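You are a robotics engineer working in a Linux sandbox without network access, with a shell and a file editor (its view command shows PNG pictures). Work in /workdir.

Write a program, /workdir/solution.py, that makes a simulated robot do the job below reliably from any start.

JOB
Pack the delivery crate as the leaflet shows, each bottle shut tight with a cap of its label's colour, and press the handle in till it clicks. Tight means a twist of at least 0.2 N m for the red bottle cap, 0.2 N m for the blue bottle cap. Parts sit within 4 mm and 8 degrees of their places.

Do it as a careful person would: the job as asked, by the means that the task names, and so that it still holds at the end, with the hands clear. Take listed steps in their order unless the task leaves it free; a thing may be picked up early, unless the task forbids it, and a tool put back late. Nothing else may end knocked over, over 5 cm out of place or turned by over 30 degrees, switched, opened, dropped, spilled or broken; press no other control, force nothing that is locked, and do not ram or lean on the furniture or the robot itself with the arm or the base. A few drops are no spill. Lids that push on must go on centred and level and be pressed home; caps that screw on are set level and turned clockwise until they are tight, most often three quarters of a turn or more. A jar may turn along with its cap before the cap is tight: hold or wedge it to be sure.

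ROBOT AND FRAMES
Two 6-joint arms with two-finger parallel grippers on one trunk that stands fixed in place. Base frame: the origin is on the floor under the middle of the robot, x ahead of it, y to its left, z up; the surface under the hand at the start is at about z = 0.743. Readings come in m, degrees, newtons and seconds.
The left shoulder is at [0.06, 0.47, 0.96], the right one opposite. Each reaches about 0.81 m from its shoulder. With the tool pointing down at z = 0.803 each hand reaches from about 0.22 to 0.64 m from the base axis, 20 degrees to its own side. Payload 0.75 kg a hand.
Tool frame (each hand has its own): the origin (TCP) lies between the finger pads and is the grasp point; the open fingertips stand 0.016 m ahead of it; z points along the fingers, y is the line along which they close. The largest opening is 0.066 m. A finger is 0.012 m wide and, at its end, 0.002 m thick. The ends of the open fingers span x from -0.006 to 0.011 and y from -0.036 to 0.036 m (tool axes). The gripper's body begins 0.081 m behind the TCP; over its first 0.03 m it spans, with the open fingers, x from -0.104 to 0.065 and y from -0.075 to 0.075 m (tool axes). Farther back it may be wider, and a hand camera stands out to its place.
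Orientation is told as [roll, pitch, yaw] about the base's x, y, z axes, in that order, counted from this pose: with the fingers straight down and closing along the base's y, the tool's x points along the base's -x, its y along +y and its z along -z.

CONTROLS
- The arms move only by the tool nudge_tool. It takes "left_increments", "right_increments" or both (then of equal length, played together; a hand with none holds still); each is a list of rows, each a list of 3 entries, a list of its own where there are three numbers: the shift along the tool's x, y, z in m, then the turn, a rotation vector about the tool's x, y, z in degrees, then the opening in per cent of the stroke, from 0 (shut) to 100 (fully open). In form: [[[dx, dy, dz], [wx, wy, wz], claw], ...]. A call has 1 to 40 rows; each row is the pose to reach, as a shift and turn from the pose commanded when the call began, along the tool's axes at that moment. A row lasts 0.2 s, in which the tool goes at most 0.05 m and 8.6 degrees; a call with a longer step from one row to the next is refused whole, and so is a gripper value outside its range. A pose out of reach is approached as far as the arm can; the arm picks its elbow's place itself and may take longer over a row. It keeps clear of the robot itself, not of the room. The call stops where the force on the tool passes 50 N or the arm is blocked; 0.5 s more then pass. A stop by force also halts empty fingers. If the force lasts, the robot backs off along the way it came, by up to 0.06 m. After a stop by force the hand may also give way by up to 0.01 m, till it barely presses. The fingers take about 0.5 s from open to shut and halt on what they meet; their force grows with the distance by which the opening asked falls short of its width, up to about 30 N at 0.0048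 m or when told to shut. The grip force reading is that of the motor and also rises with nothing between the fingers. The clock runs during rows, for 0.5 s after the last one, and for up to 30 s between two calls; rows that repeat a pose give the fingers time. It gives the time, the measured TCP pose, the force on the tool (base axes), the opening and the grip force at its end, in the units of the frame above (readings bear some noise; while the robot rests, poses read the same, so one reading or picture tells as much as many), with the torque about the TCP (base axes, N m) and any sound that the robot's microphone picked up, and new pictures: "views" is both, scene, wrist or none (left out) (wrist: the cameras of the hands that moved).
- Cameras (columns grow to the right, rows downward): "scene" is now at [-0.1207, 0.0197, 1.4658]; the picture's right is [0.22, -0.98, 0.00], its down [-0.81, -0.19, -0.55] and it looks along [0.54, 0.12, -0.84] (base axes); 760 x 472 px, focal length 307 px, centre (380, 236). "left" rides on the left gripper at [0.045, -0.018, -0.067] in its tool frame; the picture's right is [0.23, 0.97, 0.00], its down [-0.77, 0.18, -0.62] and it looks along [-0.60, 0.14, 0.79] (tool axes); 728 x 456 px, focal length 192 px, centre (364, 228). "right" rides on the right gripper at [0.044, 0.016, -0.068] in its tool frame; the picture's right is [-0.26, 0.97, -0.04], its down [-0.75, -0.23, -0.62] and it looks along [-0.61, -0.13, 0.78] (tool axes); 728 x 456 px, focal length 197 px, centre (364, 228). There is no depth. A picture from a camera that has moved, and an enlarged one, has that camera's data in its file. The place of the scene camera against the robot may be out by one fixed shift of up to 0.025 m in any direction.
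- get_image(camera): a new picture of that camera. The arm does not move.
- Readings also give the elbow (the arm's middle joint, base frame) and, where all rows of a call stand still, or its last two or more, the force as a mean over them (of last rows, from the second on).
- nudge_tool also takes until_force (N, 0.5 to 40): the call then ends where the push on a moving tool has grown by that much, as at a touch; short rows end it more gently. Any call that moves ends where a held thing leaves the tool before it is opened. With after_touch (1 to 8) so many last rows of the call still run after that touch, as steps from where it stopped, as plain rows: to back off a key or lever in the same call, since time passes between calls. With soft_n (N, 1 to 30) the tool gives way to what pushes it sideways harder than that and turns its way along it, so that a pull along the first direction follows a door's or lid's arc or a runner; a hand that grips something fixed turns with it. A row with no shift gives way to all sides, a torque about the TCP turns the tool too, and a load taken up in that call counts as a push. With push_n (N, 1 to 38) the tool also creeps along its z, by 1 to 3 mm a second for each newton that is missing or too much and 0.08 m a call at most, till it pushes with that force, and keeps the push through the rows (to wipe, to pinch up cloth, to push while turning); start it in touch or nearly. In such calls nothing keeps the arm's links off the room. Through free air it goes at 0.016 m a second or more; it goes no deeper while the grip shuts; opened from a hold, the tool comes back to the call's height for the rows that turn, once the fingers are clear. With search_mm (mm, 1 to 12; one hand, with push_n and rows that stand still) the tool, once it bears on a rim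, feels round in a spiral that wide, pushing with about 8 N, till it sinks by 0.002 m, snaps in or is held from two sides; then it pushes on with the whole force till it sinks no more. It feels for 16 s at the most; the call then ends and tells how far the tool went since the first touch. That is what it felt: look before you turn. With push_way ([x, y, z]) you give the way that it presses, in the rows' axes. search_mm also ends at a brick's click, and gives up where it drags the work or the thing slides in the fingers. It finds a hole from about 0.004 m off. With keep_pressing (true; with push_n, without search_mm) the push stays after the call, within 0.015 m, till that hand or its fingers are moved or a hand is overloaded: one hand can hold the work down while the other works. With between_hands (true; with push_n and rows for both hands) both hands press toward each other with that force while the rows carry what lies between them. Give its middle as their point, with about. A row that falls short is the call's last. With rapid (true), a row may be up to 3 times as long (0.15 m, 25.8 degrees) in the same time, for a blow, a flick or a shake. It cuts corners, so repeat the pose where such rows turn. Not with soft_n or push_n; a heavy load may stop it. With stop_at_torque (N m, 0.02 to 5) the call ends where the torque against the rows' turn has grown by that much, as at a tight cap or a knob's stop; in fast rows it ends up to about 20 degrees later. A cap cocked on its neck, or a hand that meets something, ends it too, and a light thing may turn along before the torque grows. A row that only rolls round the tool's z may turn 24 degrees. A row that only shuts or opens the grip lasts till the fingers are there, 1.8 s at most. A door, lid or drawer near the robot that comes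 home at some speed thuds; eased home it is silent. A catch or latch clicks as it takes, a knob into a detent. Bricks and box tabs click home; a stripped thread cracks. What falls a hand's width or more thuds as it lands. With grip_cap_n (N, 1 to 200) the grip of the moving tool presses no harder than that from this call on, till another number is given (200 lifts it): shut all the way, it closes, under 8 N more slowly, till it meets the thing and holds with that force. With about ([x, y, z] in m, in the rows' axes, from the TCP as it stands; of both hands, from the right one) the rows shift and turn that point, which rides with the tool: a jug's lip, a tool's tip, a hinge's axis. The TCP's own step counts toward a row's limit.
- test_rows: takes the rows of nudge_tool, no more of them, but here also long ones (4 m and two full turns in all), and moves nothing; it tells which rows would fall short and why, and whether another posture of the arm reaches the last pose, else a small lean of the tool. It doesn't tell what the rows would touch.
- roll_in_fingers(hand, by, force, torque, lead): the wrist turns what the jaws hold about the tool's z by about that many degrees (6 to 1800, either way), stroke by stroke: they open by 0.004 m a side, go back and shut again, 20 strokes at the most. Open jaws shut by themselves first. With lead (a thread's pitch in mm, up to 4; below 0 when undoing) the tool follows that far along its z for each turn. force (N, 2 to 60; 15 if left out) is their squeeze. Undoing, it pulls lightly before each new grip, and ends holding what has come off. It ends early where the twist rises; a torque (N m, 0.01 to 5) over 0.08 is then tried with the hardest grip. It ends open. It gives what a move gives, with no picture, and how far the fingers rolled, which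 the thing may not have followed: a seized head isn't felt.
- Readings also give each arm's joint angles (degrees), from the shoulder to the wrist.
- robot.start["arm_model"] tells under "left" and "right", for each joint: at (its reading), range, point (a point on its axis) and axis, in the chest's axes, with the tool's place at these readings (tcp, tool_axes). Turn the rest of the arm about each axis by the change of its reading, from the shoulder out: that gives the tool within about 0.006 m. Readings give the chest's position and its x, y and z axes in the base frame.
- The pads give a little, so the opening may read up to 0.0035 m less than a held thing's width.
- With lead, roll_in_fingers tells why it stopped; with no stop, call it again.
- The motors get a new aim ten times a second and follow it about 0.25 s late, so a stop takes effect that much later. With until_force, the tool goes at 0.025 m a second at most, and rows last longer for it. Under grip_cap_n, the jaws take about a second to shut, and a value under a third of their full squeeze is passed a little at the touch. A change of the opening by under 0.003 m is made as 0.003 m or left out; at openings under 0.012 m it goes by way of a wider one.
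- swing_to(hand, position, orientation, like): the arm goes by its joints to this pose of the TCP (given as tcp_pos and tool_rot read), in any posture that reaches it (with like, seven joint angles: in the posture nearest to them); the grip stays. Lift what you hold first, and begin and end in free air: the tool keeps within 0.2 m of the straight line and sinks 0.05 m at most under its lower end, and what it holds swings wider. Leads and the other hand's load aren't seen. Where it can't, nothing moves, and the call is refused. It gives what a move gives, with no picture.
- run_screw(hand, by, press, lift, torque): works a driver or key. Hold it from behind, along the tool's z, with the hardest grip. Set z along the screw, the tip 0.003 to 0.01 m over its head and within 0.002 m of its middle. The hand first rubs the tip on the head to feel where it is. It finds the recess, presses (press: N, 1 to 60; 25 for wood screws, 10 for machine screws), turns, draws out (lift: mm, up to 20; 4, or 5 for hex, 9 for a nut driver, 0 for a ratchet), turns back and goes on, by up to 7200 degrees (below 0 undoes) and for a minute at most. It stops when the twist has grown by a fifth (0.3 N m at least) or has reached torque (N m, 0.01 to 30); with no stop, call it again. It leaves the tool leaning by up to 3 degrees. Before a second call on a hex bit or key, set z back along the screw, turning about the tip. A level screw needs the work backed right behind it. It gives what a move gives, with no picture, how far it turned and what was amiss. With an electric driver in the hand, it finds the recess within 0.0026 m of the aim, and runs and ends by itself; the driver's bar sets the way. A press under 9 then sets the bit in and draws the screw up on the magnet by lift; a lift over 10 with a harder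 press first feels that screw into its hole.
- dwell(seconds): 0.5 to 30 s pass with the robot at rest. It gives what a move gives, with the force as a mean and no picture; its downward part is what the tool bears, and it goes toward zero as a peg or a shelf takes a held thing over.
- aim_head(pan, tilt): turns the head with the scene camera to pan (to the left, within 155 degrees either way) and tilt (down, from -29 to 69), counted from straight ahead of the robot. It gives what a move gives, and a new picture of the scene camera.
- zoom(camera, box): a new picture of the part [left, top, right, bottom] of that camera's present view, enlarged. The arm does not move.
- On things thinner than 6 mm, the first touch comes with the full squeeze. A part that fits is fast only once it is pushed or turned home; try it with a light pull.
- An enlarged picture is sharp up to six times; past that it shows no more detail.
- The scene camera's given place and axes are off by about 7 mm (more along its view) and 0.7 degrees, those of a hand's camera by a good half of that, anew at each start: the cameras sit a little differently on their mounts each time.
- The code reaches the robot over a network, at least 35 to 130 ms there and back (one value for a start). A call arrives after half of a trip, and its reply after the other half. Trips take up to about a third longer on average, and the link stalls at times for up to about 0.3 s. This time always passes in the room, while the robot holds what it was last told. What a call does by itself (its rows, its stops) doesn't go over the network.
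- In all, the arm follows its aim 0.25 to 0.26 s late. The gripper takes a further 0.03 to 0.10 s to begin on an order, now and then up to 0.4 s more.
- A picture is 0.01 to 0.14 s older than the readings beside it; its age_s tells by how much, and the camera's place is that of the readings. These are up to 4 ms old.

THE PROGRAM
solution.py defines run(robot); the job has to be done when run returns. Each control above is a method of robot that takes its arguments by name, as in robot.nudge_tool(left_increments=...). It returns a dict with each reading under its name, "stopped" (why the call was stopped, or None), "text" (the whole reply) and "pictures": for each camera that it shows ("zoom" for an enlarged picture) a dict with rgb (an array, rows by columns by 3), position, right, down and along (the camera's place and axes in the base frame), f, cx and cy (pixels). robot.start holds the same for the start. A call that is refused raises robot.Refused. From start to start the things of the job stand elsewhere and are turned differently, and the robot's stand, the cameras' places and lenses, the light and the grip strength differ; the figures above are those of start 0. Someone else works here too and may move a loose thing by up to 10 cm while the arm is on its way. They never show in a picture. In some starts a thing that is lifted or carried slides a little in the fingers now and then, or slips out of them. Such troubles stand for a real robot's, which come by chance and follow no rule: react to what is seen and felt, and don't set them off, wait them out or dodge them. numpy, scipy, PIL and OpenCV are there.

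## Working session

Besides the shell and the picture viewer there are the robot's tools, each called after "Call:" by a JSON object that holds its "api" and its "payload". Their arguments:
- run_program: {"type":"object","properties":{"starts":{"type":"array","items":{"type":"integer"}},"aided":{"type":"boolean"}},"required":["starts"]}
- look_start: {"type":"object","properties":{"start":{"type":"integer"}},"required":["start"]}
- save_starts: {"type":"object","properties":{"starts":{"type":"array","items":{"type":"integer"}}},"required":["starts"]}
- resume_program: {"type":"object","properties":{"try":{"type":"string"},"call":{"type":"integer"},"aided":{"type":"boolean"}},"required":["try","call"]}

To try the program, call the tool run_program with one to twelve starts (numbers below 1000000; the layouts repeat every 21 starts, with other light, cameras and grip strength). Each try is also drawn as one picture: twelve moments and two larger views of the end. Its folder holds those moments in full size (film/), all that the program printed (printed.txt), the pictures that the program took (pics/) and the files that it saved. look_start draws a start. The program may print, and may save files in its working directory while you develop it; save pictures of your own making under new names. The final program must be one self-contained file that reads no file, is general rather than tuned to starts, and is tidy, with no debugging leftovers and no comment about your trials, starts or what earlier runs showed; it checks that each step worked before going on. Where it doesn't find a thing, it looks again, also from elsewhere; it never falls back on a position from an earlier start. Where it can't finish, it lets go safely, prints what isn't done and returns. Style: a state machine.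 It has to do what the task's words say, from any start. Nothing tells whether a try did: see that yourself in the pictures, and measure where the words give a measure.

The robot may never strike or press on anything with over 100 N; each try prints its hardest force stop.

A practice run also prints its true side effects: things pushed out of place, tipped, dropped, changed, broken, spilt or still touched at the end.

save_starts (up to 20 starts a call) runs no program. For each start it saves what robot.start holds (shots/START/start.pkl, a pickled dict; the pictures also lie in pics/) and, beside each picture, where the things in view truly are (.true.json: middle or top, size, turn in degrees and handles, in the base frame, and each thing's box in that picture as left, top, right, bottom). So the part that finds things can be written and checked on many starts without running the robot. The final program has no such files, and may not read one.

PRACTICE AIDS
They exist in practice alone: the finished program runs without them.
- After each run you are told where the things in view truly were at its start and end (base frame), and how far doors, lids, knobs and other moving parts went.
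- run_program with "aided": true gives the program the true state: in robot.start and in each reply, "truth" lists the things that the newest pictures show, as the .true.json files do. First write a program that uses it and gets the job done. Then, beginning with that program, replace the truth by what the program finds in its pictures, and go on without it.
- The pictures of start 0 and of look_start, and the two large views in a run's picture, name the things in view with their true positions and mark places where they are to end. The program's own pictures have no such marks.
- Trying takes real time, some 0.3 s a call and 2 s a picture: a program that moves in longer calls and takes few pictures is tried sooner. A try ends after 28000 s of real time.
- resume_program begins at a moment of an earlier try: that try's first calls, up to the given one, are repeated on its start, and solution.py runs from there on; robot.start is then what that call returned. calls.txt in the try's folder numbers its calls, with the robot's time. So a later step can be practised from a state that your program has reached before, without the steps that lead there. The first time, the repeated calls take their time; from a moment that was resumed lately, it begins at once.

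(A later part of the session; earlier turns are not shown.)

```bash
cd /workdir && cat src/geom.py src/arms.py
```

```text
import functools
import itertools
import math
from dataclasses import dataclass, field

import cv2
import numpy as np
from scipy import ndimage
from scipy.spatial import ConvexHull
from scipy.spatial.transform import Rotation

# ---------------------------------------------------------------- geometry

MM = 1e-3
DEG = math.pi / 180
X, Y, Z = np.eye(3)


def unit(v):
    v = np.asarray(v, float)
    return v / np.maximum(np.linalg.norm(v, axis=-1, keepdims=True), 1e-12)


def norm(v):
    return float(np.linalg.norm(v))


def wrap(angle, period=2 * math.pi):
    return (angle + period / 2) % period - period / 2


def rot(vector):
    return cv2.Rodrigues(np.asarray(vector, float))[0]


def rotvec(matrix):
    return Rotation.from_matrix(matrix).as_rotvec()


def pose(position=(0, 0, 0), rotation=None):
    T = np.eye(4)
    T[:3, 3] = position
    if rotation is not None:
        T[:3, :3] = rotation
    return T


def upright(x, y, z, yaw):
    return pose((x, y, z), rot(Z * yaw))


def yaw_of(T):
    return math.atan2(T[1, 0], T[0, 0])


def lean_of(T):
    return math.acos(min(1.0, max(-1.0, T[2, 2])))


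def inverse(T):
    return pose(-T[:3, :3].T @ T[:3, 3], T[:3, :3].T)


def apply(T, points):
    return np.asarray(points, float) @ T[:3, :3].T + T[:3, 3]


def shifted(T, shift):
    return pose(T[:3, 3] + shift, T[:3, :3])


def nudged(T, step):
    """T shifted by step[:3] and turned about its own origin by step[3:], in the outer axes."""
    return pose(T[:3, 3] + step[:3], rot(step[3:]) @ T[:3, :3])


def step_to(A, B):
    """The step for which nudged(A, step) is B."""
    return np.r_[B[:3, 3] - A[:3, 3], rotvec(B[:3, :3] @ A[:3, :3].T)]


# ---------------------------------------------------------------- kinematics

TOOL_DOWN = np.diag([-1.0, 1.0, -1.0])
UPPER_ARM, FOREARM, HAND = 0.30594, 0.300, 0.1997
ELBOW_OFFSET = 11.31 * DEG
JOINT_LOW = np.array([-110, -60, 25, -130, 12, -168]) * DEG
JOINT_HIGH = np.array([110, 68, 170, 130, 122, 168]) * DEG


def tool_pose(position, angles):
    return pose(position, Rotation.from_euler("xyz", angles, degrees=True).as_matrix() @ TOOL_DOWN)


def tool_angles(T):
    return Rotation.from_matrix(T[:3, :3] @ TOOL_DOWN).as_euler("xyz", degrees=True)


def tool_axes(heading, tilt=0.0):
    """Fingers closing level, pointing down but for a tilt toward the heading."""
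    return rot(Z * heading) @ rot(-Y * tilt) @ TOOL_DOWN


def forward(shoulder, q):
    """Tool pose, joint axes and points on them, for joint angles counted as on the right arm."""
    R = rot(Z * q[0])
    side = R[:, 1]
    elbow = shoulder + R @ rot(Y * (q[1] + ELBOW_OFFSET))[:, 2] * UPPER_ARM
    R = R @ rot(Y * (q[1] + q[2]))
    along = R[:, 2]
    wrist = elbow + along * FOREARM
    R = R @ rot(Z * q[3]) @ rot(Y * q[4])
    axes = np.array([Z, side, side, along, R[:, 1], R[:, 2]])
    points = np.array([shoulder, shoulder, elbow, wrist, wrist, wrist])
    return pose(wrist + R[:, 2] * HAND, R @ rot(Z * q[5])), axes, points


def jacobian(shoulder, q):
    T, axes, points = forward(shoulder, q)
    return np.vstack([np.cross(axes, T[:3, 3] - points).T, axes.T])


def joints_for(shoulder, T):
    """Elbow-up joint angles for one or many tool poses; the arm is stretched where they are out of reach."""
    x, y, z = np.moveaxis(T[..., :3, 3] - T[..., :3, 2] * HAND - shoulder, -1, 0)
    bend = np.arccos(np.clip((x * x + y * y + z * z - UPPER_ARM ** 2 - FOREARM ** 2) / (2 * UPPER_ARM * FOREARM), -1, 1))
    heading = np.arctan2(y, x)
    slope = np.arctan2(np.hypot(x, y), z) + np.arctan2(UPPER_ARM * np.sin(bend), FOREARM + UPPER_ARM * np.cos(bend))

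    def turned(u, v, angle):
        cos, sin = np.cos(angle)[..., None], np.sin(angle)[..., None]
        return cos * u + sin * v, cos * v - sin * u

    ahead, side = turned(T[..., 0, :3], T[..., 1, :3], heading)
    along, across = turned(T[..., 2, :3], ahead, slope)
    return np.stack([heading, slope - bend - ELBOW_OFFSET, bend + ELBOW_OFFSET, np.arctan2(side[..., 2], across[..., 2]),
                     np.arccos(np.clip(along[..., 2], -1, 1)), np.arctan2(along[..., 1], -along[..., 0])], axis=-1)


class Linkage:
    """An arm's true geometry: errors of the joints' zeros, of the shoulder's place and of the tool's."""

    SPREAD = np.r_[np.array([0.8, 0.4, 0.4, 2.2, 2, 2.2]) * DEG, np.array([7, 2.5, 1.5, 0.3, 0.3, 0.3]) * MM, [0.15 * DEG] * 3]

    def __init__(self, shoulder):
        self.shoulder, self.errors = np.asarray(shoulder, float), np.zeros(len(self.SPREAD))

    @property
    def base(self):
        return self.shoulder + self.errors[6:9]

    def tool(self, q, errors=None):
        e = self.errors if errors is None else errors
        return forward(self.shoulder + e[6:9], q + e[:6])[0] @ pose(e[9:12], rot(e[12:]))

    def joints(self, T):
        e = self.errors
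        return joints_for(self.base, T @ inverse(pose(e[9:12], rot(e[12:])))) - e[:6]


# ---------------------------------------------------------------- the robot

STROKE = 0.066
PAD, TIP = np.array([[2.7, 0, 9], [2.7, 0, 16]]) * MM
JOINT_GIVE = np.array([0, 0.15, 0.17, 0.45, 0.45, 0]) * DEG
JOINT_FRICTION = np.array([0.23, 0.19, 0.27, 0.09, 0.14, 0.2]) * DEG
LOAD_FRICTION = np.array([0, 0.073, 0.07, 0, 0, 0]) * DEG


class Setback(Exception):
    """A step did not go as planned."""


def line_between(A, B, stride, turn=5 * DEG):
    """Poses from A (left out) to B, no more than stride and turn apart."""
    step = step_to(A, B)
    count = math.ceil(max(norm(step[:3]) / stride, norm(step[3:]) / turn, 1))
    return [nudged(A, step * k / count) for k in range(1, count + 1)]


class Arm:
    """One arm: where its hand truly is, and moves that make up for the joints' give and friction."""

    def __init__(self, rig, side, start):
        self.rig, self.side = rig, side
        self.shoulder = np.add(start["chest position"], start["arm_model"][side]["point"][1])
        self.linkage, self.trim = Linkage(self.shoulder), np.eye(4)
        self.load = self.commanded = None
        self.opening = STROKE
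        self.mount = self.told_mount = inverse(self.pose_in(start)) @ camera_pose(start["pictures"][side])
        inward = -np.sign(self.shoulder[1])
        self.home = joints_for(self.shoulder, pose(self.shoulder + (0.28, 0.08 * inward, 0.13), tool_axes(60 * DEG * inward, 42 * DEG)))
        self.read(start)

    def pose_in(self, reply):
        return tool_pose(reply[self.side + "_tcp_pos"], reply[self.side + "_tool_rot"])

    def read(self, reply):
        self.width = reply[self.side + "_grip_width"]
        self.force, self.moment = (np.array(reply[self.side + name]) for name in ("_ft_force", "_moment"))
        self.note_pose(self.pose_in(reply))

    def note_pose(self, reading):
        """New frames for the hand and its camera; earlier pictures keep the old ones."""
        self.q = joints_for(self.shoulder, reading)
        self.hand = Frame(self.tool(self.q))
        self.eye = Frame(self.mount, self.hand)
        if self.load:
            self.load.parent = self.hand

    def tool(self, q):
        return self.linkage.tool(q) @ self.trim

    def joints(self, T):
        return self.linkage.joints(T @ inverse(self.trim))

    def gripper(self, hand, width):
        return ([Body(FINGERS[s], pose(Y * s * width / 2), hand) for s in (-1, 1)]
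                + [Body(PALM, np.eye(4), hand), Body(LENS_HOUSING, self.mount, hand)])

    def limbs(self, q):
        _, axes, points = forward(self.linkage.base, q + self.linkage.errors[:6])
        ways = unit(points[2:4] - points[1:3])
        return [Body(LIMB, pose(joint, np.c_[np.cross(axes[1], way), axes[1], way])) for joint, way in zip(points[1:3], ways)]

    def parts(self):
        return self.gripper(self.hand, self.width) + self.limbs(self.q)

    def aim(self, q, ways=0, press=0.0):
        """The pose to command so that joints which move those ways come to rest at q, pressing down with so many newtons."""
        T, axes, points = forward(self.shoulder, q)
        carried = (self.load.shape.mass if self.load else 0) - press / 9.81
        masses = ((1, 0.80, 0.3 * points[1] + 0.7 * points[2]), (2, 0.74, 0.38 * points[2] + 0.62 * points[3]),
                  (5, 0.75, points[3] + 0.095 * T[:3, 2]), (5, carried, apply(T, PAD)))
        torque = sum(9.81 * mass * (np.cross(Z, place - points) * axes).sum(1) * (np.arange(6) <= last)
                     for last, mass, place in masses)
        friction = JOINT_FRICTION + LOAD_FRICTION * np.abs(torque)
        return forward(self.shoulder, q - JOINT_GIVE * torque + friction * ways)[0]

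    def relax(self):
        """Command the pose where the arm is, so that it presses on nothing and its command is known."""
        aim = self.aim(self.q)
        self.rig.call("swing_to", hand=self.side, position=aim[:3, 3].tolist(), orientation=tool_angles(aim).tolist())
        self.commanded = aim

    def send(self, aims, **options):
        """Command these poses, a row each. Gives the last reply."""
        if self.commanded is None:
            self.relax()
        aims = [T for A, B in zip([self.commanded] + aims, aims) for T in line_between(A, B, 0.048, 8.3 * DEG)]
        for part in np.array_split(np.array(aims), math.ceil(len(aims) / 28)):
            steps = [step_to(np.eye(4), inverse(self.commanded) @ T) for T in part]
            claw = float(np.clip(100 * self.opening / STROKE, 0, 100))
            rows = [[step[:3].round(6).tolist(), (step[3:] / DEG).round(4).tolist(), claw] for step in steps]
            reply = self.rig.call("nudge_tool", **{self.side + "_increments": rows}, **options)
            self.commanded = None if reply["stopped"] else part[-1]
            if reply["stopped"]:
                break
        return reply

    def follow(self, path, press=0.0, **options):
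        """Go through these joint angles, a row each, while the downward push grows to press."""
        aims, ways, turning = [], np.zeros(6), self.q
        for k, q in enumerate(path, 1):
            moved = (np.abs(q - turning) > 0.06 * DEG) | ((q - turning) * ways > 0)
            ways, turning = np.where(moved, np.sign(q - turning), ways), np.where(moved, q, turning)
            aims.append(self.aim(q, ways, press * k / len(path)))
        return self.send(aims, **options)

    def glide(self, *poses, speed=0.1, **options):
        """Move the hand along straight lines through these poses."""
        line = [T for A, B in zip((self.hand.T,) + poses, poses) for T in line_between(A, B, 0.2 * speed)]
        return self.follow([self.joints(T) for T in line], **options)

    def sweep(self, start, end, stride=0.035):
        """Joint angles from start (left out) to end, about a stride of the hand apart."""
        steps = [jacobian(self.shoulder, start + (end - start) * t) @ (end - start) for t in (0, 0.5, 1)]
        count = math.ceil(max(max(norm(step[:3]), 0.33 * norm(step[3:])) for step in steps) / stride + 1e-6)
        return [start + (end - start) * k / count for k in range(1, count + 1)]

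    def swing(self, start, end, stride=0.035):
        """Like sweep, but the wrist rises plumb and the hand turns about the upright; None where the joints cannot."""
        A, B = self.tool(start), self.tool(end)
        wrists = [apply(T, -HAND * Z) - self.shoulder for T in (A, B)]
        first, last = (np.array([math.hypot(x, y), math.atan2(y, x), z]) for x, y, z in wrists)
        _, _, z, w = Rotation.from_matrix(B[:3, :3] @ A[:3, :3].T).as_quat()
        rough = (end - start) @ (1, 0, 0, 0, 0, -1)
        turn = rough + wrap(2 * math.atan2(z, w) - rough)
        tip = rotvec(rot(-Z * turn) @ B[:3, :3] @ A[:3, :3].T)
        poses = []
        for share in np.linspace(0, 1, len(self.sweep(start, end, stride)) + 1):
            radius, heading, height = first + (last - first) * share
            R = rot(Z * turn * share) @ rot(tip * share) @ A[:3, :3]
            poses.append(pose(self.shoulder + rot(Z * heading) @ (radius, 0, height) + R[:, 2] * HAND, R))
        path = self.joints(np.array(poses))
        within = np.all((path > JOINT_LOW - 4 * DEG) & (path < JOINT_HIGH + 4 * DEG))
        return list(path[1:]) if within and np.abs(np.diff(path, axis=0)).max() < 12 * stride else None

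    def set_jaws(self, opening, **options):
        self.opening = opening
        if self.commanded is None:
            self.relax()
        return self.send([self.commanded] * 2, **options)


class Rig:
    """The robot: its two arms and three cameras."""

    def __init__(self, robot):
        self.robot = robot
        self.left, self.right = self.arms = [Arm(self, side, robot.start) for side in ("left", "right")]
        self.platform = Body(PLATFORM, np.eye(4))
        self.lenses = dict(robot.start["pictures"])
        self.head = Frame(camera_pose(self.lenses["scene"]))
        self.gains = dict.fromkeys(self.lenses, np.ones(3))
        self.settled = True

    def call(self, control, **arguments):
        try:
            reply = getattr(self.robot, control)(**arguments)
        except self.robot.Refused as refusal:
            raise Setback(f"{control} was refused: {refusal}") from refusal
        self.settled = control not in ("nudge_tool", "swing_to", "aim_head")
        if "left_tcp_pos" in reply:
            for arm in self.arms:
                arm.read(reply)
        return reply

    def other(self, arm):
        return self.right if arm is self.left else self.left

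    def parts(self):
        return self.left.parts() + self.right.parts() + [self.platform]

    def aim_head(self, pan, tilt):
        self.lenses["scene"] = self.call("aim_head", pan=pan, tilt=tilt)["pictures"]["scene"]
        self.head = Frame(camera_pose(self.lenses["scene"]))

    def eye(self, arm):
        return arm.eye if arm else self.head

    def shoot(self, arm=None, box=None):
        """A new picture from an arm's camera, else the scene camera's; of a part of its view, if a box is given."""
        camera = arm.side if arm else "scene"
        if not self.settled:
            self.call("dwell", seconds=0.5)
        if box is None:
            data = self.call("get_image", camera=camera)["pictures"][camera]
        else:
            data = self.call("zoom", camera=camera, box=[int(v) for v in box])["pictures"]["zoom"]
        if arm:
            arm.note_pose(camera_pose(data) @ inverse(arm.told_mount))
        return Picture(data, self.eye(arm), self.gains[camera], self.parts())

    def balance(self, arm, table):
        camera = arm.side if arm else "scene"
        self.gains[camera] = self.gains[camera] * self.shoot(arm).colour_cast(table)

    def box_around(self, points, arm=None, most=6.0):
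        """The part of a camera's view that holds these points."""
        lens = self.lenses[arm.side if arm else "scene"]
        size, local = np.array(lens["rgb"].shape[1::-1]), apply(inverse(self.eye(arm).pose), points)
        pixels = np.clip(size / 2 + lens["f"] * local[:, :2] / np.maximum(local[:, 2:], 1e-3), 0, size)
        half = size / 2 * np.clip((np.ptp(pixels, axis=0) / size).max(), 1 / most, 1)
        middle = np.clip((pixels.min(0) + pixels.max(0)) / 2, half, size - half)
        return np.r_[middle - half, middle + half]
```

```bash
cd /workdir && cat src/models.py src/workplace.py
```

```text
# ---------------------------------------------------------------- shapes

GREEN, WOOD, RED, BLUE, CYAN, BROWN, GREY, YELLOW, BLACK, DARK, OPAQUE, CLEAR = range(12)


class Solid:
    """A convex piece of one colour, given by its corners in mm.

    OPAQUE pieces only hide what is behind them, CLEAR ones only take up room."""

    def __init__(self, corners, colour, traced=True):
        self.corners = np.asarray(corners, float) * MM
        self.colour = colour
        self.traced = traced and colour < OPAQUE
        self.middle = (self.corners.min(0) + self.corners.max(0)) / 2
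        self.radius = np.linalg.norm(self.corners - self.middle, axis=1).max()
        hull = ConvexHull(self.corners)
        planes, face = np.unique(np.round(hull.equations, 6) + 0.0, axis=0, return_inverse=True)
        self.normals, self.offsets = planes[:, :3], -planes[:, 3]
        self.edges = []
        for i, (triangle, others) in enumerate(zip(hull.simplices, hull.neighbors)):
            for k, j in enumerate(others):
                sides = self.normals[face[i]], self.normals[face[j]]
                if j > i and sides[0] @ sides[1] < 0.99999:
                    self.edges.append((*self.corners[np.delete(triangle, k)], *sides))

    def edge_points(self, spacing):
        """Rows of point, direction of its edge and the normals of the two faces there."""
        rows = []
        for a, b, n1, n2 in self.edges:
            count = max(1, round(norm(b - a) / spacing))
            rows += [(a + (b - a) * (k + 0.5) / count, unit(b - a), n1, n2) for k in range(count)]
        return np.array(rows)


class Shape:
    """A rigid set of solids with its origin in the middle of its foot."""

    def __init__(self, name, solids, symmetry=1, colour=WOOD, mass=0.03):
        self.name, self.solids, self.symmetry, self.colour, self.mass = name, solids, symmetry, colour, mass
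        self.corners = np.vstack([s.corners for s in solids])
        self.low, self.high = self.corners.min(0), self.corners.max(0)
        self.middle, self.radius = (self.low + self.high) / 2, norm(self.high - self.low) / 2
        self.normals, self.offsets = np.vstack([s.normals for s in solids]), np.hstack([s.offsets for s in solids])
        self.core = np.array([s.middle for s in solids])
        self.first_faces = np.cumsum([0] + [len(s.offsets) for s in solids[:-1]])
        traced = [(s.edge_points(2 * MM), s.colour) for s in solids if s.traced]
        self.trace = np.vstack([np.zeros((0, 4, 3))] + [rows for rows, _ in traced])
        self.trace_colour = np.array([colour for rows, colour in traced for _ in rows], int)
        skin = np.vstack([self.corners] + [s.edge_points(5 * MM)[:, 0] for s in solids])
        self.skin = skin[np.unique(np.round(skin / (4 * MM)), axis=0, return_index=True)[1]]


def span(extent):
    return (-extent / 2, extent / 2) if np.isscalar(extent) else extent


def box(x, y, z):
    return list(itertools.product(span(x), span(y), span(z)))


def plate(x, y, z):
    return list(itertools.product(span(x), span(y), [z]))


def ring(diameter, z, sides=40):
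    return [(diameter / 2 * math.cos(a), diameter / 2 * math.sin(a), z)
            for a in np.arange(sides) * 2 * math.pi / sides]


def rounded_square(side, radius, z):
    core = side / 2 - radius
    return [(i * (core + radius * math.cos(a)), j * (core + radius * math.sin(a)), z)
            for i in (-1, 1) for j in (-1, 1) for a in np.linspace(0, math.pi / 2, 6)]


FLOOR, RIM = 10, 64.2


def crate_shape():
    wall = (FLOOR, RIM)
    solids = [Solid(box(173.8, 139.8, (0, FLOOR)), WOOD)]
    for s, colour in ((-1, RED), (1, BLUE)):
        solids += [Solid(box(159.6, (62.3 * s, 69.9 * s), wall), WOOD),
                   Solid(box(27.2, (58.5 * s, 62.3 * s), wall), WOOD),
                   Solid(box((79.8 * s, 86.9 * s), 139.8, wall), colour),
                   Solid(box((97 * s, 101 * s), 29, (24, 57)), OPAQUE)]
        for t in (-1, 1):
            solids += [Solid(box((75.8 * s, 79.8 * s), (3.4 * t, 62.3 * t), wall), colour),
                       Solid(box((20.3 * t, 75.8 * t), (58.5 * s, 62.3 * s), wall), WOOD),
                       Solid(box((86.9 * s, 97 * s), (10.6 * t, 14.5 * t), (24, 57)), OPAQUE)]
    return Shape("crate", solids)


def bottle_shape(name, label, drink):
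    def body(side, *heights):
        return [corner for z in heights for corner in rounded_square(side, 8.3, z)]

    return Shape(name, [Solid(body(51, 3.5, 55), drink), Solid(body(53.7, 55, 92.1), label),
                        Solid(body(53.8, 92.1) + ring(47, 107, 16) + ring(36, 115, 16), drink, traced=False),
                        Solid(body(53.7, 0, 55), CLEAR),
                        Solid(ring(30, 115, 16) + ring(30, 137.7, 16), CLEAR)], symmetry=4, colour=label, mass=0.42)


def cap_shape(name, colour):
    return Shape(name, [Solid(ring(35.4, 0) + ring(35.4, 16.1), colour)], symmetry=0, colour=colour)


def handle_shape():
    bar = [(x, y, 161.3 + z) for x in (-87.6, 87.6) for y, z, _ in ring(19.7, 0, 24)]
    legs = [Solid(box((87.6 * s, 96.1 * s), 19.6, (0.6, 174)), WOOD) for s in (-1, 1)]
    return Shape("handle", legs + [Solid(bar, BROWN)], symmetry=2)


def finger_shape(s):
    """The finger on the side s of the tool's y, with the jaws shut."""
    tip = plate((-1.8, 8.0), (0.1 * s, 1.7 * s), 16)
    waist = plate((-17.7, 16.9), (4.5 * s, 21.6 * s), -28.6)
    root = plate((-27.6, 34.4), (5 * s, 30 * s), -52)
    return Shape("finger", [Solid(tip + waist, BLACK), Solid(waist + root, OPAQUE),
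                            Solid(root + plate((-30, 29), (6 * s, 30 * s), -84), OPAQUE)])


CRATE = crate_shape()
LONG_DIVIDER = Shape("long divider", [Solid(box(157.6, 6, (0, 23.7)), WOOD), Solid(box(27.1, 6, (23.7, 48)), WOOD)]
                     + [Solid(box((20.4 * s, 78.8 * s), 6, (23.7, 48)), WOOD) for s in (-1, 1)], symmetry=2)
SHORT_DIVIDER = Shape("short divider", [Solid(box(123.6, 6, (24.1, 48)), WOOD)]
                      + [Solid(box((3.4 * s, 61.8 * s), 6, (0, 24.1)), WOOD) for s in (-1, 1)], symmetry=2)
DIVIDERS = LONG_DIVIDER, SHORT_DIVIDER
STAND = Shape("stand", [Solid(box(80, 103.6, (0, 5.5)), WOOD)]
              + [Solid(box(80, (y + 3.8 * s, y + 11.6 * s), (5.5, 18.8)), WOOD) for y in (-40, 0, 40) for s in (-1, 1)],
              symmetry=2)
ICE_PACK = Shape("ice pack", [Solid(box(53.6, 25.6, (0, 85.7)) + plate(47.8, 20, 89.3), CYAN),
                              Solid(ring(12, 89.3, 12) + ring(12, 96, 12), OPAQUE)], symmetry=2, colour=CYAN)
BOTTLE = {RED: bottle_shape("red bottle", RED, DARK), BLUE: bottle_shape("blue bottle", BLUE, WOOD)}
CAP = {RED: cap_shape("red cap", RED), BLUE: cap_shape("blue cap", BLUE)}
HANDLE = handle_shape()
FINGERS = {s: finger_shape(s) for s in (-1, 1)}
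PALM = Shape("palm", [Solid(box((-32, 36), 156, (-118, -80)), OPAQUE),
                      Solid(box((-108, -30), 50, (-152, -94)), OPAQUE),
                      Solid(box((-34, 24), 60, (-225, -118)), OPAQUE)])
LENS_HOUSING = Shape("camera", [Solid(box(22, 22, (-24, -1)), OPAQUE)])
LIMB = Shape("limb", [Solid(box(64, 80, (-20, 320)), OPAQUE)])
PLATFORM = Shape("platform", [Solid(box((-300, 170), 1160, (800, 840)), OPAQUE)])


# ---------------------------------------------------------------- the workplace

WORK_SPACE = np.array(list(itertools.product((0.19, 0.75), (-0.40, 0.55), (0.73, 0.88))))
# Where the left hand looks around (the right one mirrors it): x, y, z, heading and tilt.
LOOKOUTS = ((0.30, 0.42, 1.02, -35, 0), (0.44, 0.38, 1.00, -105, 0), (0.45, 0.14, 1.00, -140, 0),
            (0.40, 0.04, 1.02, -40, 35), (0.29, 0.06, 1.00, 55, 0), (0.24, 0.24, 1.00, -10, 12))
GROUND_GRID = np.stack(np.meshgrid(np.arange(0, 96), np.arange(-75, 76), indexing="ij"), axis=-1) * 0.01
UPRIGHT, ON_FACE, ON_SIDE = np.eye(3), rot(X * math.pi / 2), rot(Y * math.pi / 2)
LANDMARKS = {HANDLE: 1, ICE_PACK: 2, BOTTLE[BLUE]: 2, BOTTLE[RED]: 2, CAP[RED]: 2, CAP[BLUE]: 2}
KIT = {CRATE: 1, **LANDMARKS, LONG_DIVIDER: 1, SHORT_DIVIDER: 2, STAND: 1}


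class Workplace:
    """What stands where on the table, as the cameras tell it."""

    def __init__(self, rig):
        self.rig, self.table, self.crate, self.things = rig, Frame(pose(Z * 0.74)), None, []

    def overview(self):
        """The scene camera's picture of the whole work space, and its four quarters enlarged."""
        box = self.rig.box_around(WORK_SPACE)
        size = (box[2:] - box[:2]) * 0.54
        corners = itertools.product(*zip(box[:2], box[2:] - size))
        return self.rig.shoot(box=box), [self.rig.shoot(box=np.r_[corner, corner + size]) for corner in corners]

    def tour(self, arm):
        """Take the hand from lookout to lookout, with a picture from each."""
        side = np.sign(arm.shoulder[1])
        for x, y, z, heading, tilt in LOOKOUTS:
            T = pose((x, y * side, z), tool_axes(heading * side * DEG, tilt * DEG))
            arm.follow(arm.sweep(arm.q, joints_for(arm.shoulder, T)))
            yield self.rig.shoot(arm), arm.q
        arm.follow(arm.sweep(arm.q, arm.home))

    def survey(self):
        """Find everything, and learn how the cameras and arms truly stand."""
        rig = self.rig
        rig.aim_head(5, 50)
        for arm in [None] + rig.arms:
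            rig.balance(arm, self.table.T[2, 3])
        overview, tiles = self.overview()
        self.learn(overview, tiles, {arm: list(self.tour(arm)) for arm in rig.arms})

    def learn(self, overview, tiles, tours):
        self.find_crate(overview, tiles)
        for shape in LANDMARKS:
            self.find(shape, overview, tiles, least=0.6)
        views = self.calibrate(tiles, tours)
        self.things = [t for t in self.things if t is self.crate or support(t, sharpest(views, t.middle), self.things)[0] > 0.4]
        for view in [overview] + views:
            for shape in KIT:
                self.find(shape, view, tiles + views)
        for thing in [thing for thing in self.things if thing.shape in DIVIDERS]:
            self.things.remove(thing)
            self.find(thing.shape, overview, tiles + views, support(thing, sharpest(tiles + views, thing.middle), self.things)[0])
            self.things += [thing] * (KIT[thing.shape] - len(self.all_of(thing.shape)))
        self.map_ground([overview] + views)
        return views

    def find_crate(self, view, pictures):
        crates = [crate for _, crate in hunt(CRATE, UPRIGHT, 1.0, self.table, view, pictures, [])[:3]]
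        for crate in crates:
            fit(pictures, [crate], [Unknown(crate, sliding(0.01, 6 * DEG)), UnknownScale([crate], 0.05)], [], (8, 6, 4, 3, 2, 1))
        crates = [crate for crate in crates if support(crate, pictures, [])[0] > 0.5]
        if not crates:
            raise Setback("the crate is not in sight")
        self.crate = max(crates, key=lambda crate: support(crate, pictures, [])[0])
        self.things = [self.crate]

    def all_of(self, shape):
        return [thing for thing in self.things if thing.shape is shape]

    def find(self, shape, view, pictures, least=0.45):
        """Add the missing things of a shape that the view leads to."""
        rest = ON_FACE if shape is HANDLE else UPRIGHT
        while len(self.all_of(shape)) < KIT[shape]:
            found = hunt(shape, rest, self.crate.scale, self.table, view, pictures, self.things)
            found = [body for share, body in found if share > least and self.has_room(body)]
            if not found:
                return
            self.things.append(found[0])

    def has_room(self, body):
        return not any(body.overlaps(thing) for thing in self.things if {thing.shape, body.shape} - set(DIVIDERS) != {STAND})

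    def locate_camera(self, arm, views):
        """Find the hand camera's place from the fingers, which alone stay sharp in a blend of its views."""
        blend = {**self.rig.lenses[arm.side], "rgb": np.mean([view.rgb / view.level for view in views], axis=0) * 130}
        picture, fingers = Picture(blend, arm.eye, 1, []), arm.parts()[:2]
        seek(arm.eye, loose(3 * MM, 0), [picture], fingers, fingers)
        fit([picture], fingers, [Unknown(arm.eye, loose(4 * MM, 0.2 * DEG))], fingers, (4, 2, 1, 1))
        arm.mount = arm.eye.T
        for view in views:
            view.eye.T = arm.mount

    def agreement(self, picture):
        outlines = [Outline(thing, picture, self.things, 150) for thing in self.things]
        return sum(o.agreement() * o.length for o in outlines) / (sum(o.length for o in outlines) + 20)

    def align(self, view):
        """Move a view's hand till the things lie where the view shows them; tells whether they do."""
        hand, start = view.eye.parent, view.eye.parent.T
        for shift, count in ((0.012, 1200), (0.02, 4000)):
            hand.T = start
            seek(hand, loose(shift, 3 * DEG), [view], self.things, self.things, count, apply(start, -HAND * Z))
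            fit([view], self.things, [Unknown(hand, loose(0.015, 3 * DEG))], self.things, (6, 4, 2, 1), 150)
            if self.agreement(view) > 0.5:
                return True
        return False

    def calibrate(self, tiles, tours):
        """Fit the arms' errors, the scene camera, the table and the things to all views at once."""
        rig, views, linkages, offsets = self.rig, [], [], []
        for arm, tour in tours.items():
            self.locate_camera(arm, [view for view, _ in tour])
            tour = [(view, q) for view, q in tour if self.align(view)]
            if len(tour) < 3:
                raise Setback(f"the {arm.side} hand's views do not match the scene")
            views += [view for view, _ in tour]
            linkages.append(UnknownLinkage(arm.linkage, [(view.eye.parent, q) for view, q in tour]))
            offsets += [apply(arm.tool(q), -HAND * Z) - apply(view.eye.parent.T, -HAND * Z) for view, q in tour]
        for frame in [rig.head, self.table] + [view.eye.parent for view in views]:
            frame.T = shifted(frame.T, np.median(offsets, axis=0))
        for linkage in linkages:
            linkage.follow_hands()
        wobbles = [Unknown(view.eye, loose(0.4 * MM, 0.1 * DEG)) for view in views]
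        for reaches in ((8, 6, 4), (3, 2, 1, 1)):
            unknowns = [Unknown(rig.head, loose(0.015, 1 * DEG)), Unknown(self.table, np.r_[0.01 * Z, 0, 0, 0]),
                        UnknownScale(self.things, 0.02)] + [Unknown(thing, sliding(5 * MM, 3 * DEG)) for thing in self.things]
            fit(tiles + views, self.things, unknowns + linkages + wobbles, self.things, reaches, 120)
        for arm in rig.arms:
            arm.hand.T = arm.tool(arm.q)
        return views

    def map_ground(self, views):
        """Note how high the strange things reach: those that hide the table and are no part of the kit."""
        def sights(places, height):
            points = np.c_[places, np.full(len(places), self.table.T[2, 3] + height)]
            green, strange = np.zeros((2, len(points)), int)
            for view in views:
                eye, (pixels, depth) = view.eye.pose[:3, 3], view.project(points)
                rows = np.flatnonzero(view.contains(pixels) & (depth > 0.05) & (unit(points - eye)[:, 2] < -0.3))
                rows = rows[cast(eye, points[rows] - eye, self.things + view.robot_parts)[1] < 0]
                off_green = view.outside_of(GREEN, pixels[rows])
                green[rows] += off_green < -1
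                strange[rows] += off_green > 1
            return green, strange

        places = GROUND_GRID.reshape(-1, 2)
        green, strange = sights(places, 0)
        self.top = ndimage.binary_fill_holes(ndimage.binary_opening(green.reshape(GROUND_GRID.shape[:2]) > 0))
        beyond_edge = self.top.cumsum(0).ravel() > 0
        covered = np.flatnonzero((strange > 4 * green) & (beyond_edge | (np.abs(places[:, 1]) > 0.58)))
        heights = np.zeros(len(places))
        for height in np.arange(0.015, 0.3, 0.015):
            heights[covered] = height
            green, strange = sights(places[covered], height)
            covered = covered[strange > 6 * green]
        self.ground = ndimage.grey_opening(heights.reshape(self.top.shape), 3)

    def cells(self, points):
        return np.round((points[..., :2] - GROUND_GRID[0, 0]) / 0.01).astype(np.int32).clip(0, np.array(self.ground.shape, np.int32) - 1)

    def above_ground(self, points):
        return points[:, 2] - self.table.T[2, 3] - self.ground[tuple(self.cells(points).T)]

    def free_spots(self, thing, point, around, count=150):
        """Some frames in which a thing could rest on the table as it does now, with a point of it around there; and how crowded each is."""
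        taken = np.uint8(~self.top | (self.ground > 0) | (GROUND_GRID[..., 0] < 0.2))
        for other in self.things:
            if other is not thing:
                cv2.fillConvexPoly(taken, cv2.convexHull(self.cells(other.skin)[:, ::-1].copy()), 1)
        room, random = ndimage.distance_transform_edt(1 - taken) * 0.01, np.random.default_rng(0)
        rest, spots, rooms = self.laid_down(thing), [], []
        rest = shifted(rest, -apply(rest, point * thing.scale) * (1, 1, 0))
        for x, y, yaw in random.normal((*around, 0), (0.09, 0.1, 9), (8000, 3)):
            T = upright(x, y, 0, yaw) @ rest
            gap = room[tuple(self.cells(apply(T, thing.shape.skin[::3] * thing.scale)).T)].min()
            if gap > 0.015 and len(spots) < count:
                spots.append(Frame(inverse(self.table.T) @ T, self.table))
                rooms.append(gap)
        return spots, 3 * np.exp(-np.array(rooms) / 0.025)

    def crate_shifts(self):
        """The frames that the crate can be pushed to, none of them far."""
        spots = []
        for heading in range(0, 360, 20):
            for distance in (0.01, 0.02, 0.03, 0.04):
                moved = Body(CRATE, shifted(self.crate.T, rot(Z * heading * DEG) @ X * distance), self.table, self.crate.scale)
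                if min(moved.gap(thing) for thing in self.obstacles(self.crate)) < 8 * MM:
                    break
                spots.append(moved)
        return spots

    def laid_down(self, thing):
        """The nearest pose in which a thing rests flat on the table."""
        T = thing.pose
        k = np.abs(T[2, :3]).argmax()
        up = T[:3, k] * np.sign(T[2, k])
        R = rot(unit(np.cross(up, Z)) * math.acos(min(1.0, up[2]))) @ T[:3, :3]
        x, y, _ = thing.middle - R @ thing.shape.middle * thing.scale
        return pose((x, y, self.table.T[2, 3] - (thing.shape.corners @ R[2]).min() * thing.scale), R)

    def clearance(self, movers, obstacles, far=0.02):
        """The least gap between some bodies and the obstacles or the ground."""
        gaps = [self.above_ground(mover.skin).min() for mover in movers]
        middles, radii = np.array([o.middle for o in obstacles]), np.array([o.radius for o in obstacles])
        for mover in movers if min(gaps) > 0 else ():
            near = np.linalg.norm(middles - mover.middle, axis=1) < radii + mover.radius + far
            gaps += [mover.gap(obstacle, far) for obstacle in itertools.compress(obstacles, near)]
        return min(gaps + [far])

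    def obstacles(self, *ignored):
        return [thing for thing in self.things if thing not in ignored] + [self.rig.platform]

    def look(self, arm, *things):
        """Pictures from the hand's camera, and from the two other cameras enlarged on these things."""
        points = np.vstack([thing.point(thing.shape.corners) + 0.02 * way for thing in things for way in (X, -X, Y, -Y)])
        watchers = None, self.rig.other(arm)
        return [self.rig.shoot(w, self.rig.box_around(points, w)) for w in watchers] + [self.rig.shoot(arm)]

    def freedom(self, thing, spread):
        """A spread in base axes and its pivot; that of a held thing is given in its hand's axes, about the pads."""
        for arm in self.rig.arms:
            if thing is arm.load:
                return np.kron(np.eye(2), arm.hand.T[:3, :3]) * spread, apply(arm.hand.T, PAD)
        return np.diag(spread), thing.middle

    def refit(self, thing, spread, pictures):
        """Fit a thing to the pictures, seeking it farther around if need be. Gives how well they bear it out."""
        def rated(handicap):
            share, length = support(thing, pictures, self.things)
            return share - handicap * (1 + 60 / (length + 1)), share, thing.T

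        trials = [rated(0.01)]
        fit(pictures, [thing], [Unknown(thing, *self.freedom(thing, spread))], self.things, (4, 2, 1, 1), 250)
        trials.append(rated(0))
        if trials[-1][1] < 0.7:
            thing.T = trials[0][2]
            wide, pivot = self.freedom(thing, 2.5 * spread)
            seek(thing, wide, pictures, [thing], self.things, 800, pivot)
            fit(pictures, [thing], [Unknown(thing, *self.freedom(thing, spread))], self.things, (3, 2, 1), 250)
            trials.append(rated(0.08))
        _, share, thing.T = max(trials, key=lambda trial: trial[0])
        return share

    def sight(self, arm, thing, spread, *beside):
        """Look at a thing: fit the hands to the things around it, then the thing itself. Gives how well it shows."""
        pictures = self.look(arm, thing, *beside)
        around = [other for other in self.things if other is not thing and other.rides_on(self.table) and other.shape not in DIVIDERS]
        around = sorted(around, key=lambda other: norm(other.middle - thing.middle) - 2 * other.radius)[:6]
        unknowns = [Unknown(picture.eye.parent, loose(1.2 * MM, 0.25 * DEG)) for picture in pictures if picture.eye.parent]
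        unknowns += [Unknown(other, sliding(2 * MM, 1 * DEG) if other in beside else sliding(0.4 * MM, 0.4 * DEG))
                     for other in around if other.parent is self.table]
        fit(pictures, around, unknowns, self.things, (4, 2, 1, 1), 200)
        arm.trim = inverse(arm.linkage.tool(arm.q)) @ arm.hand.T
        return self.refit(thing, spread, pictures)
```

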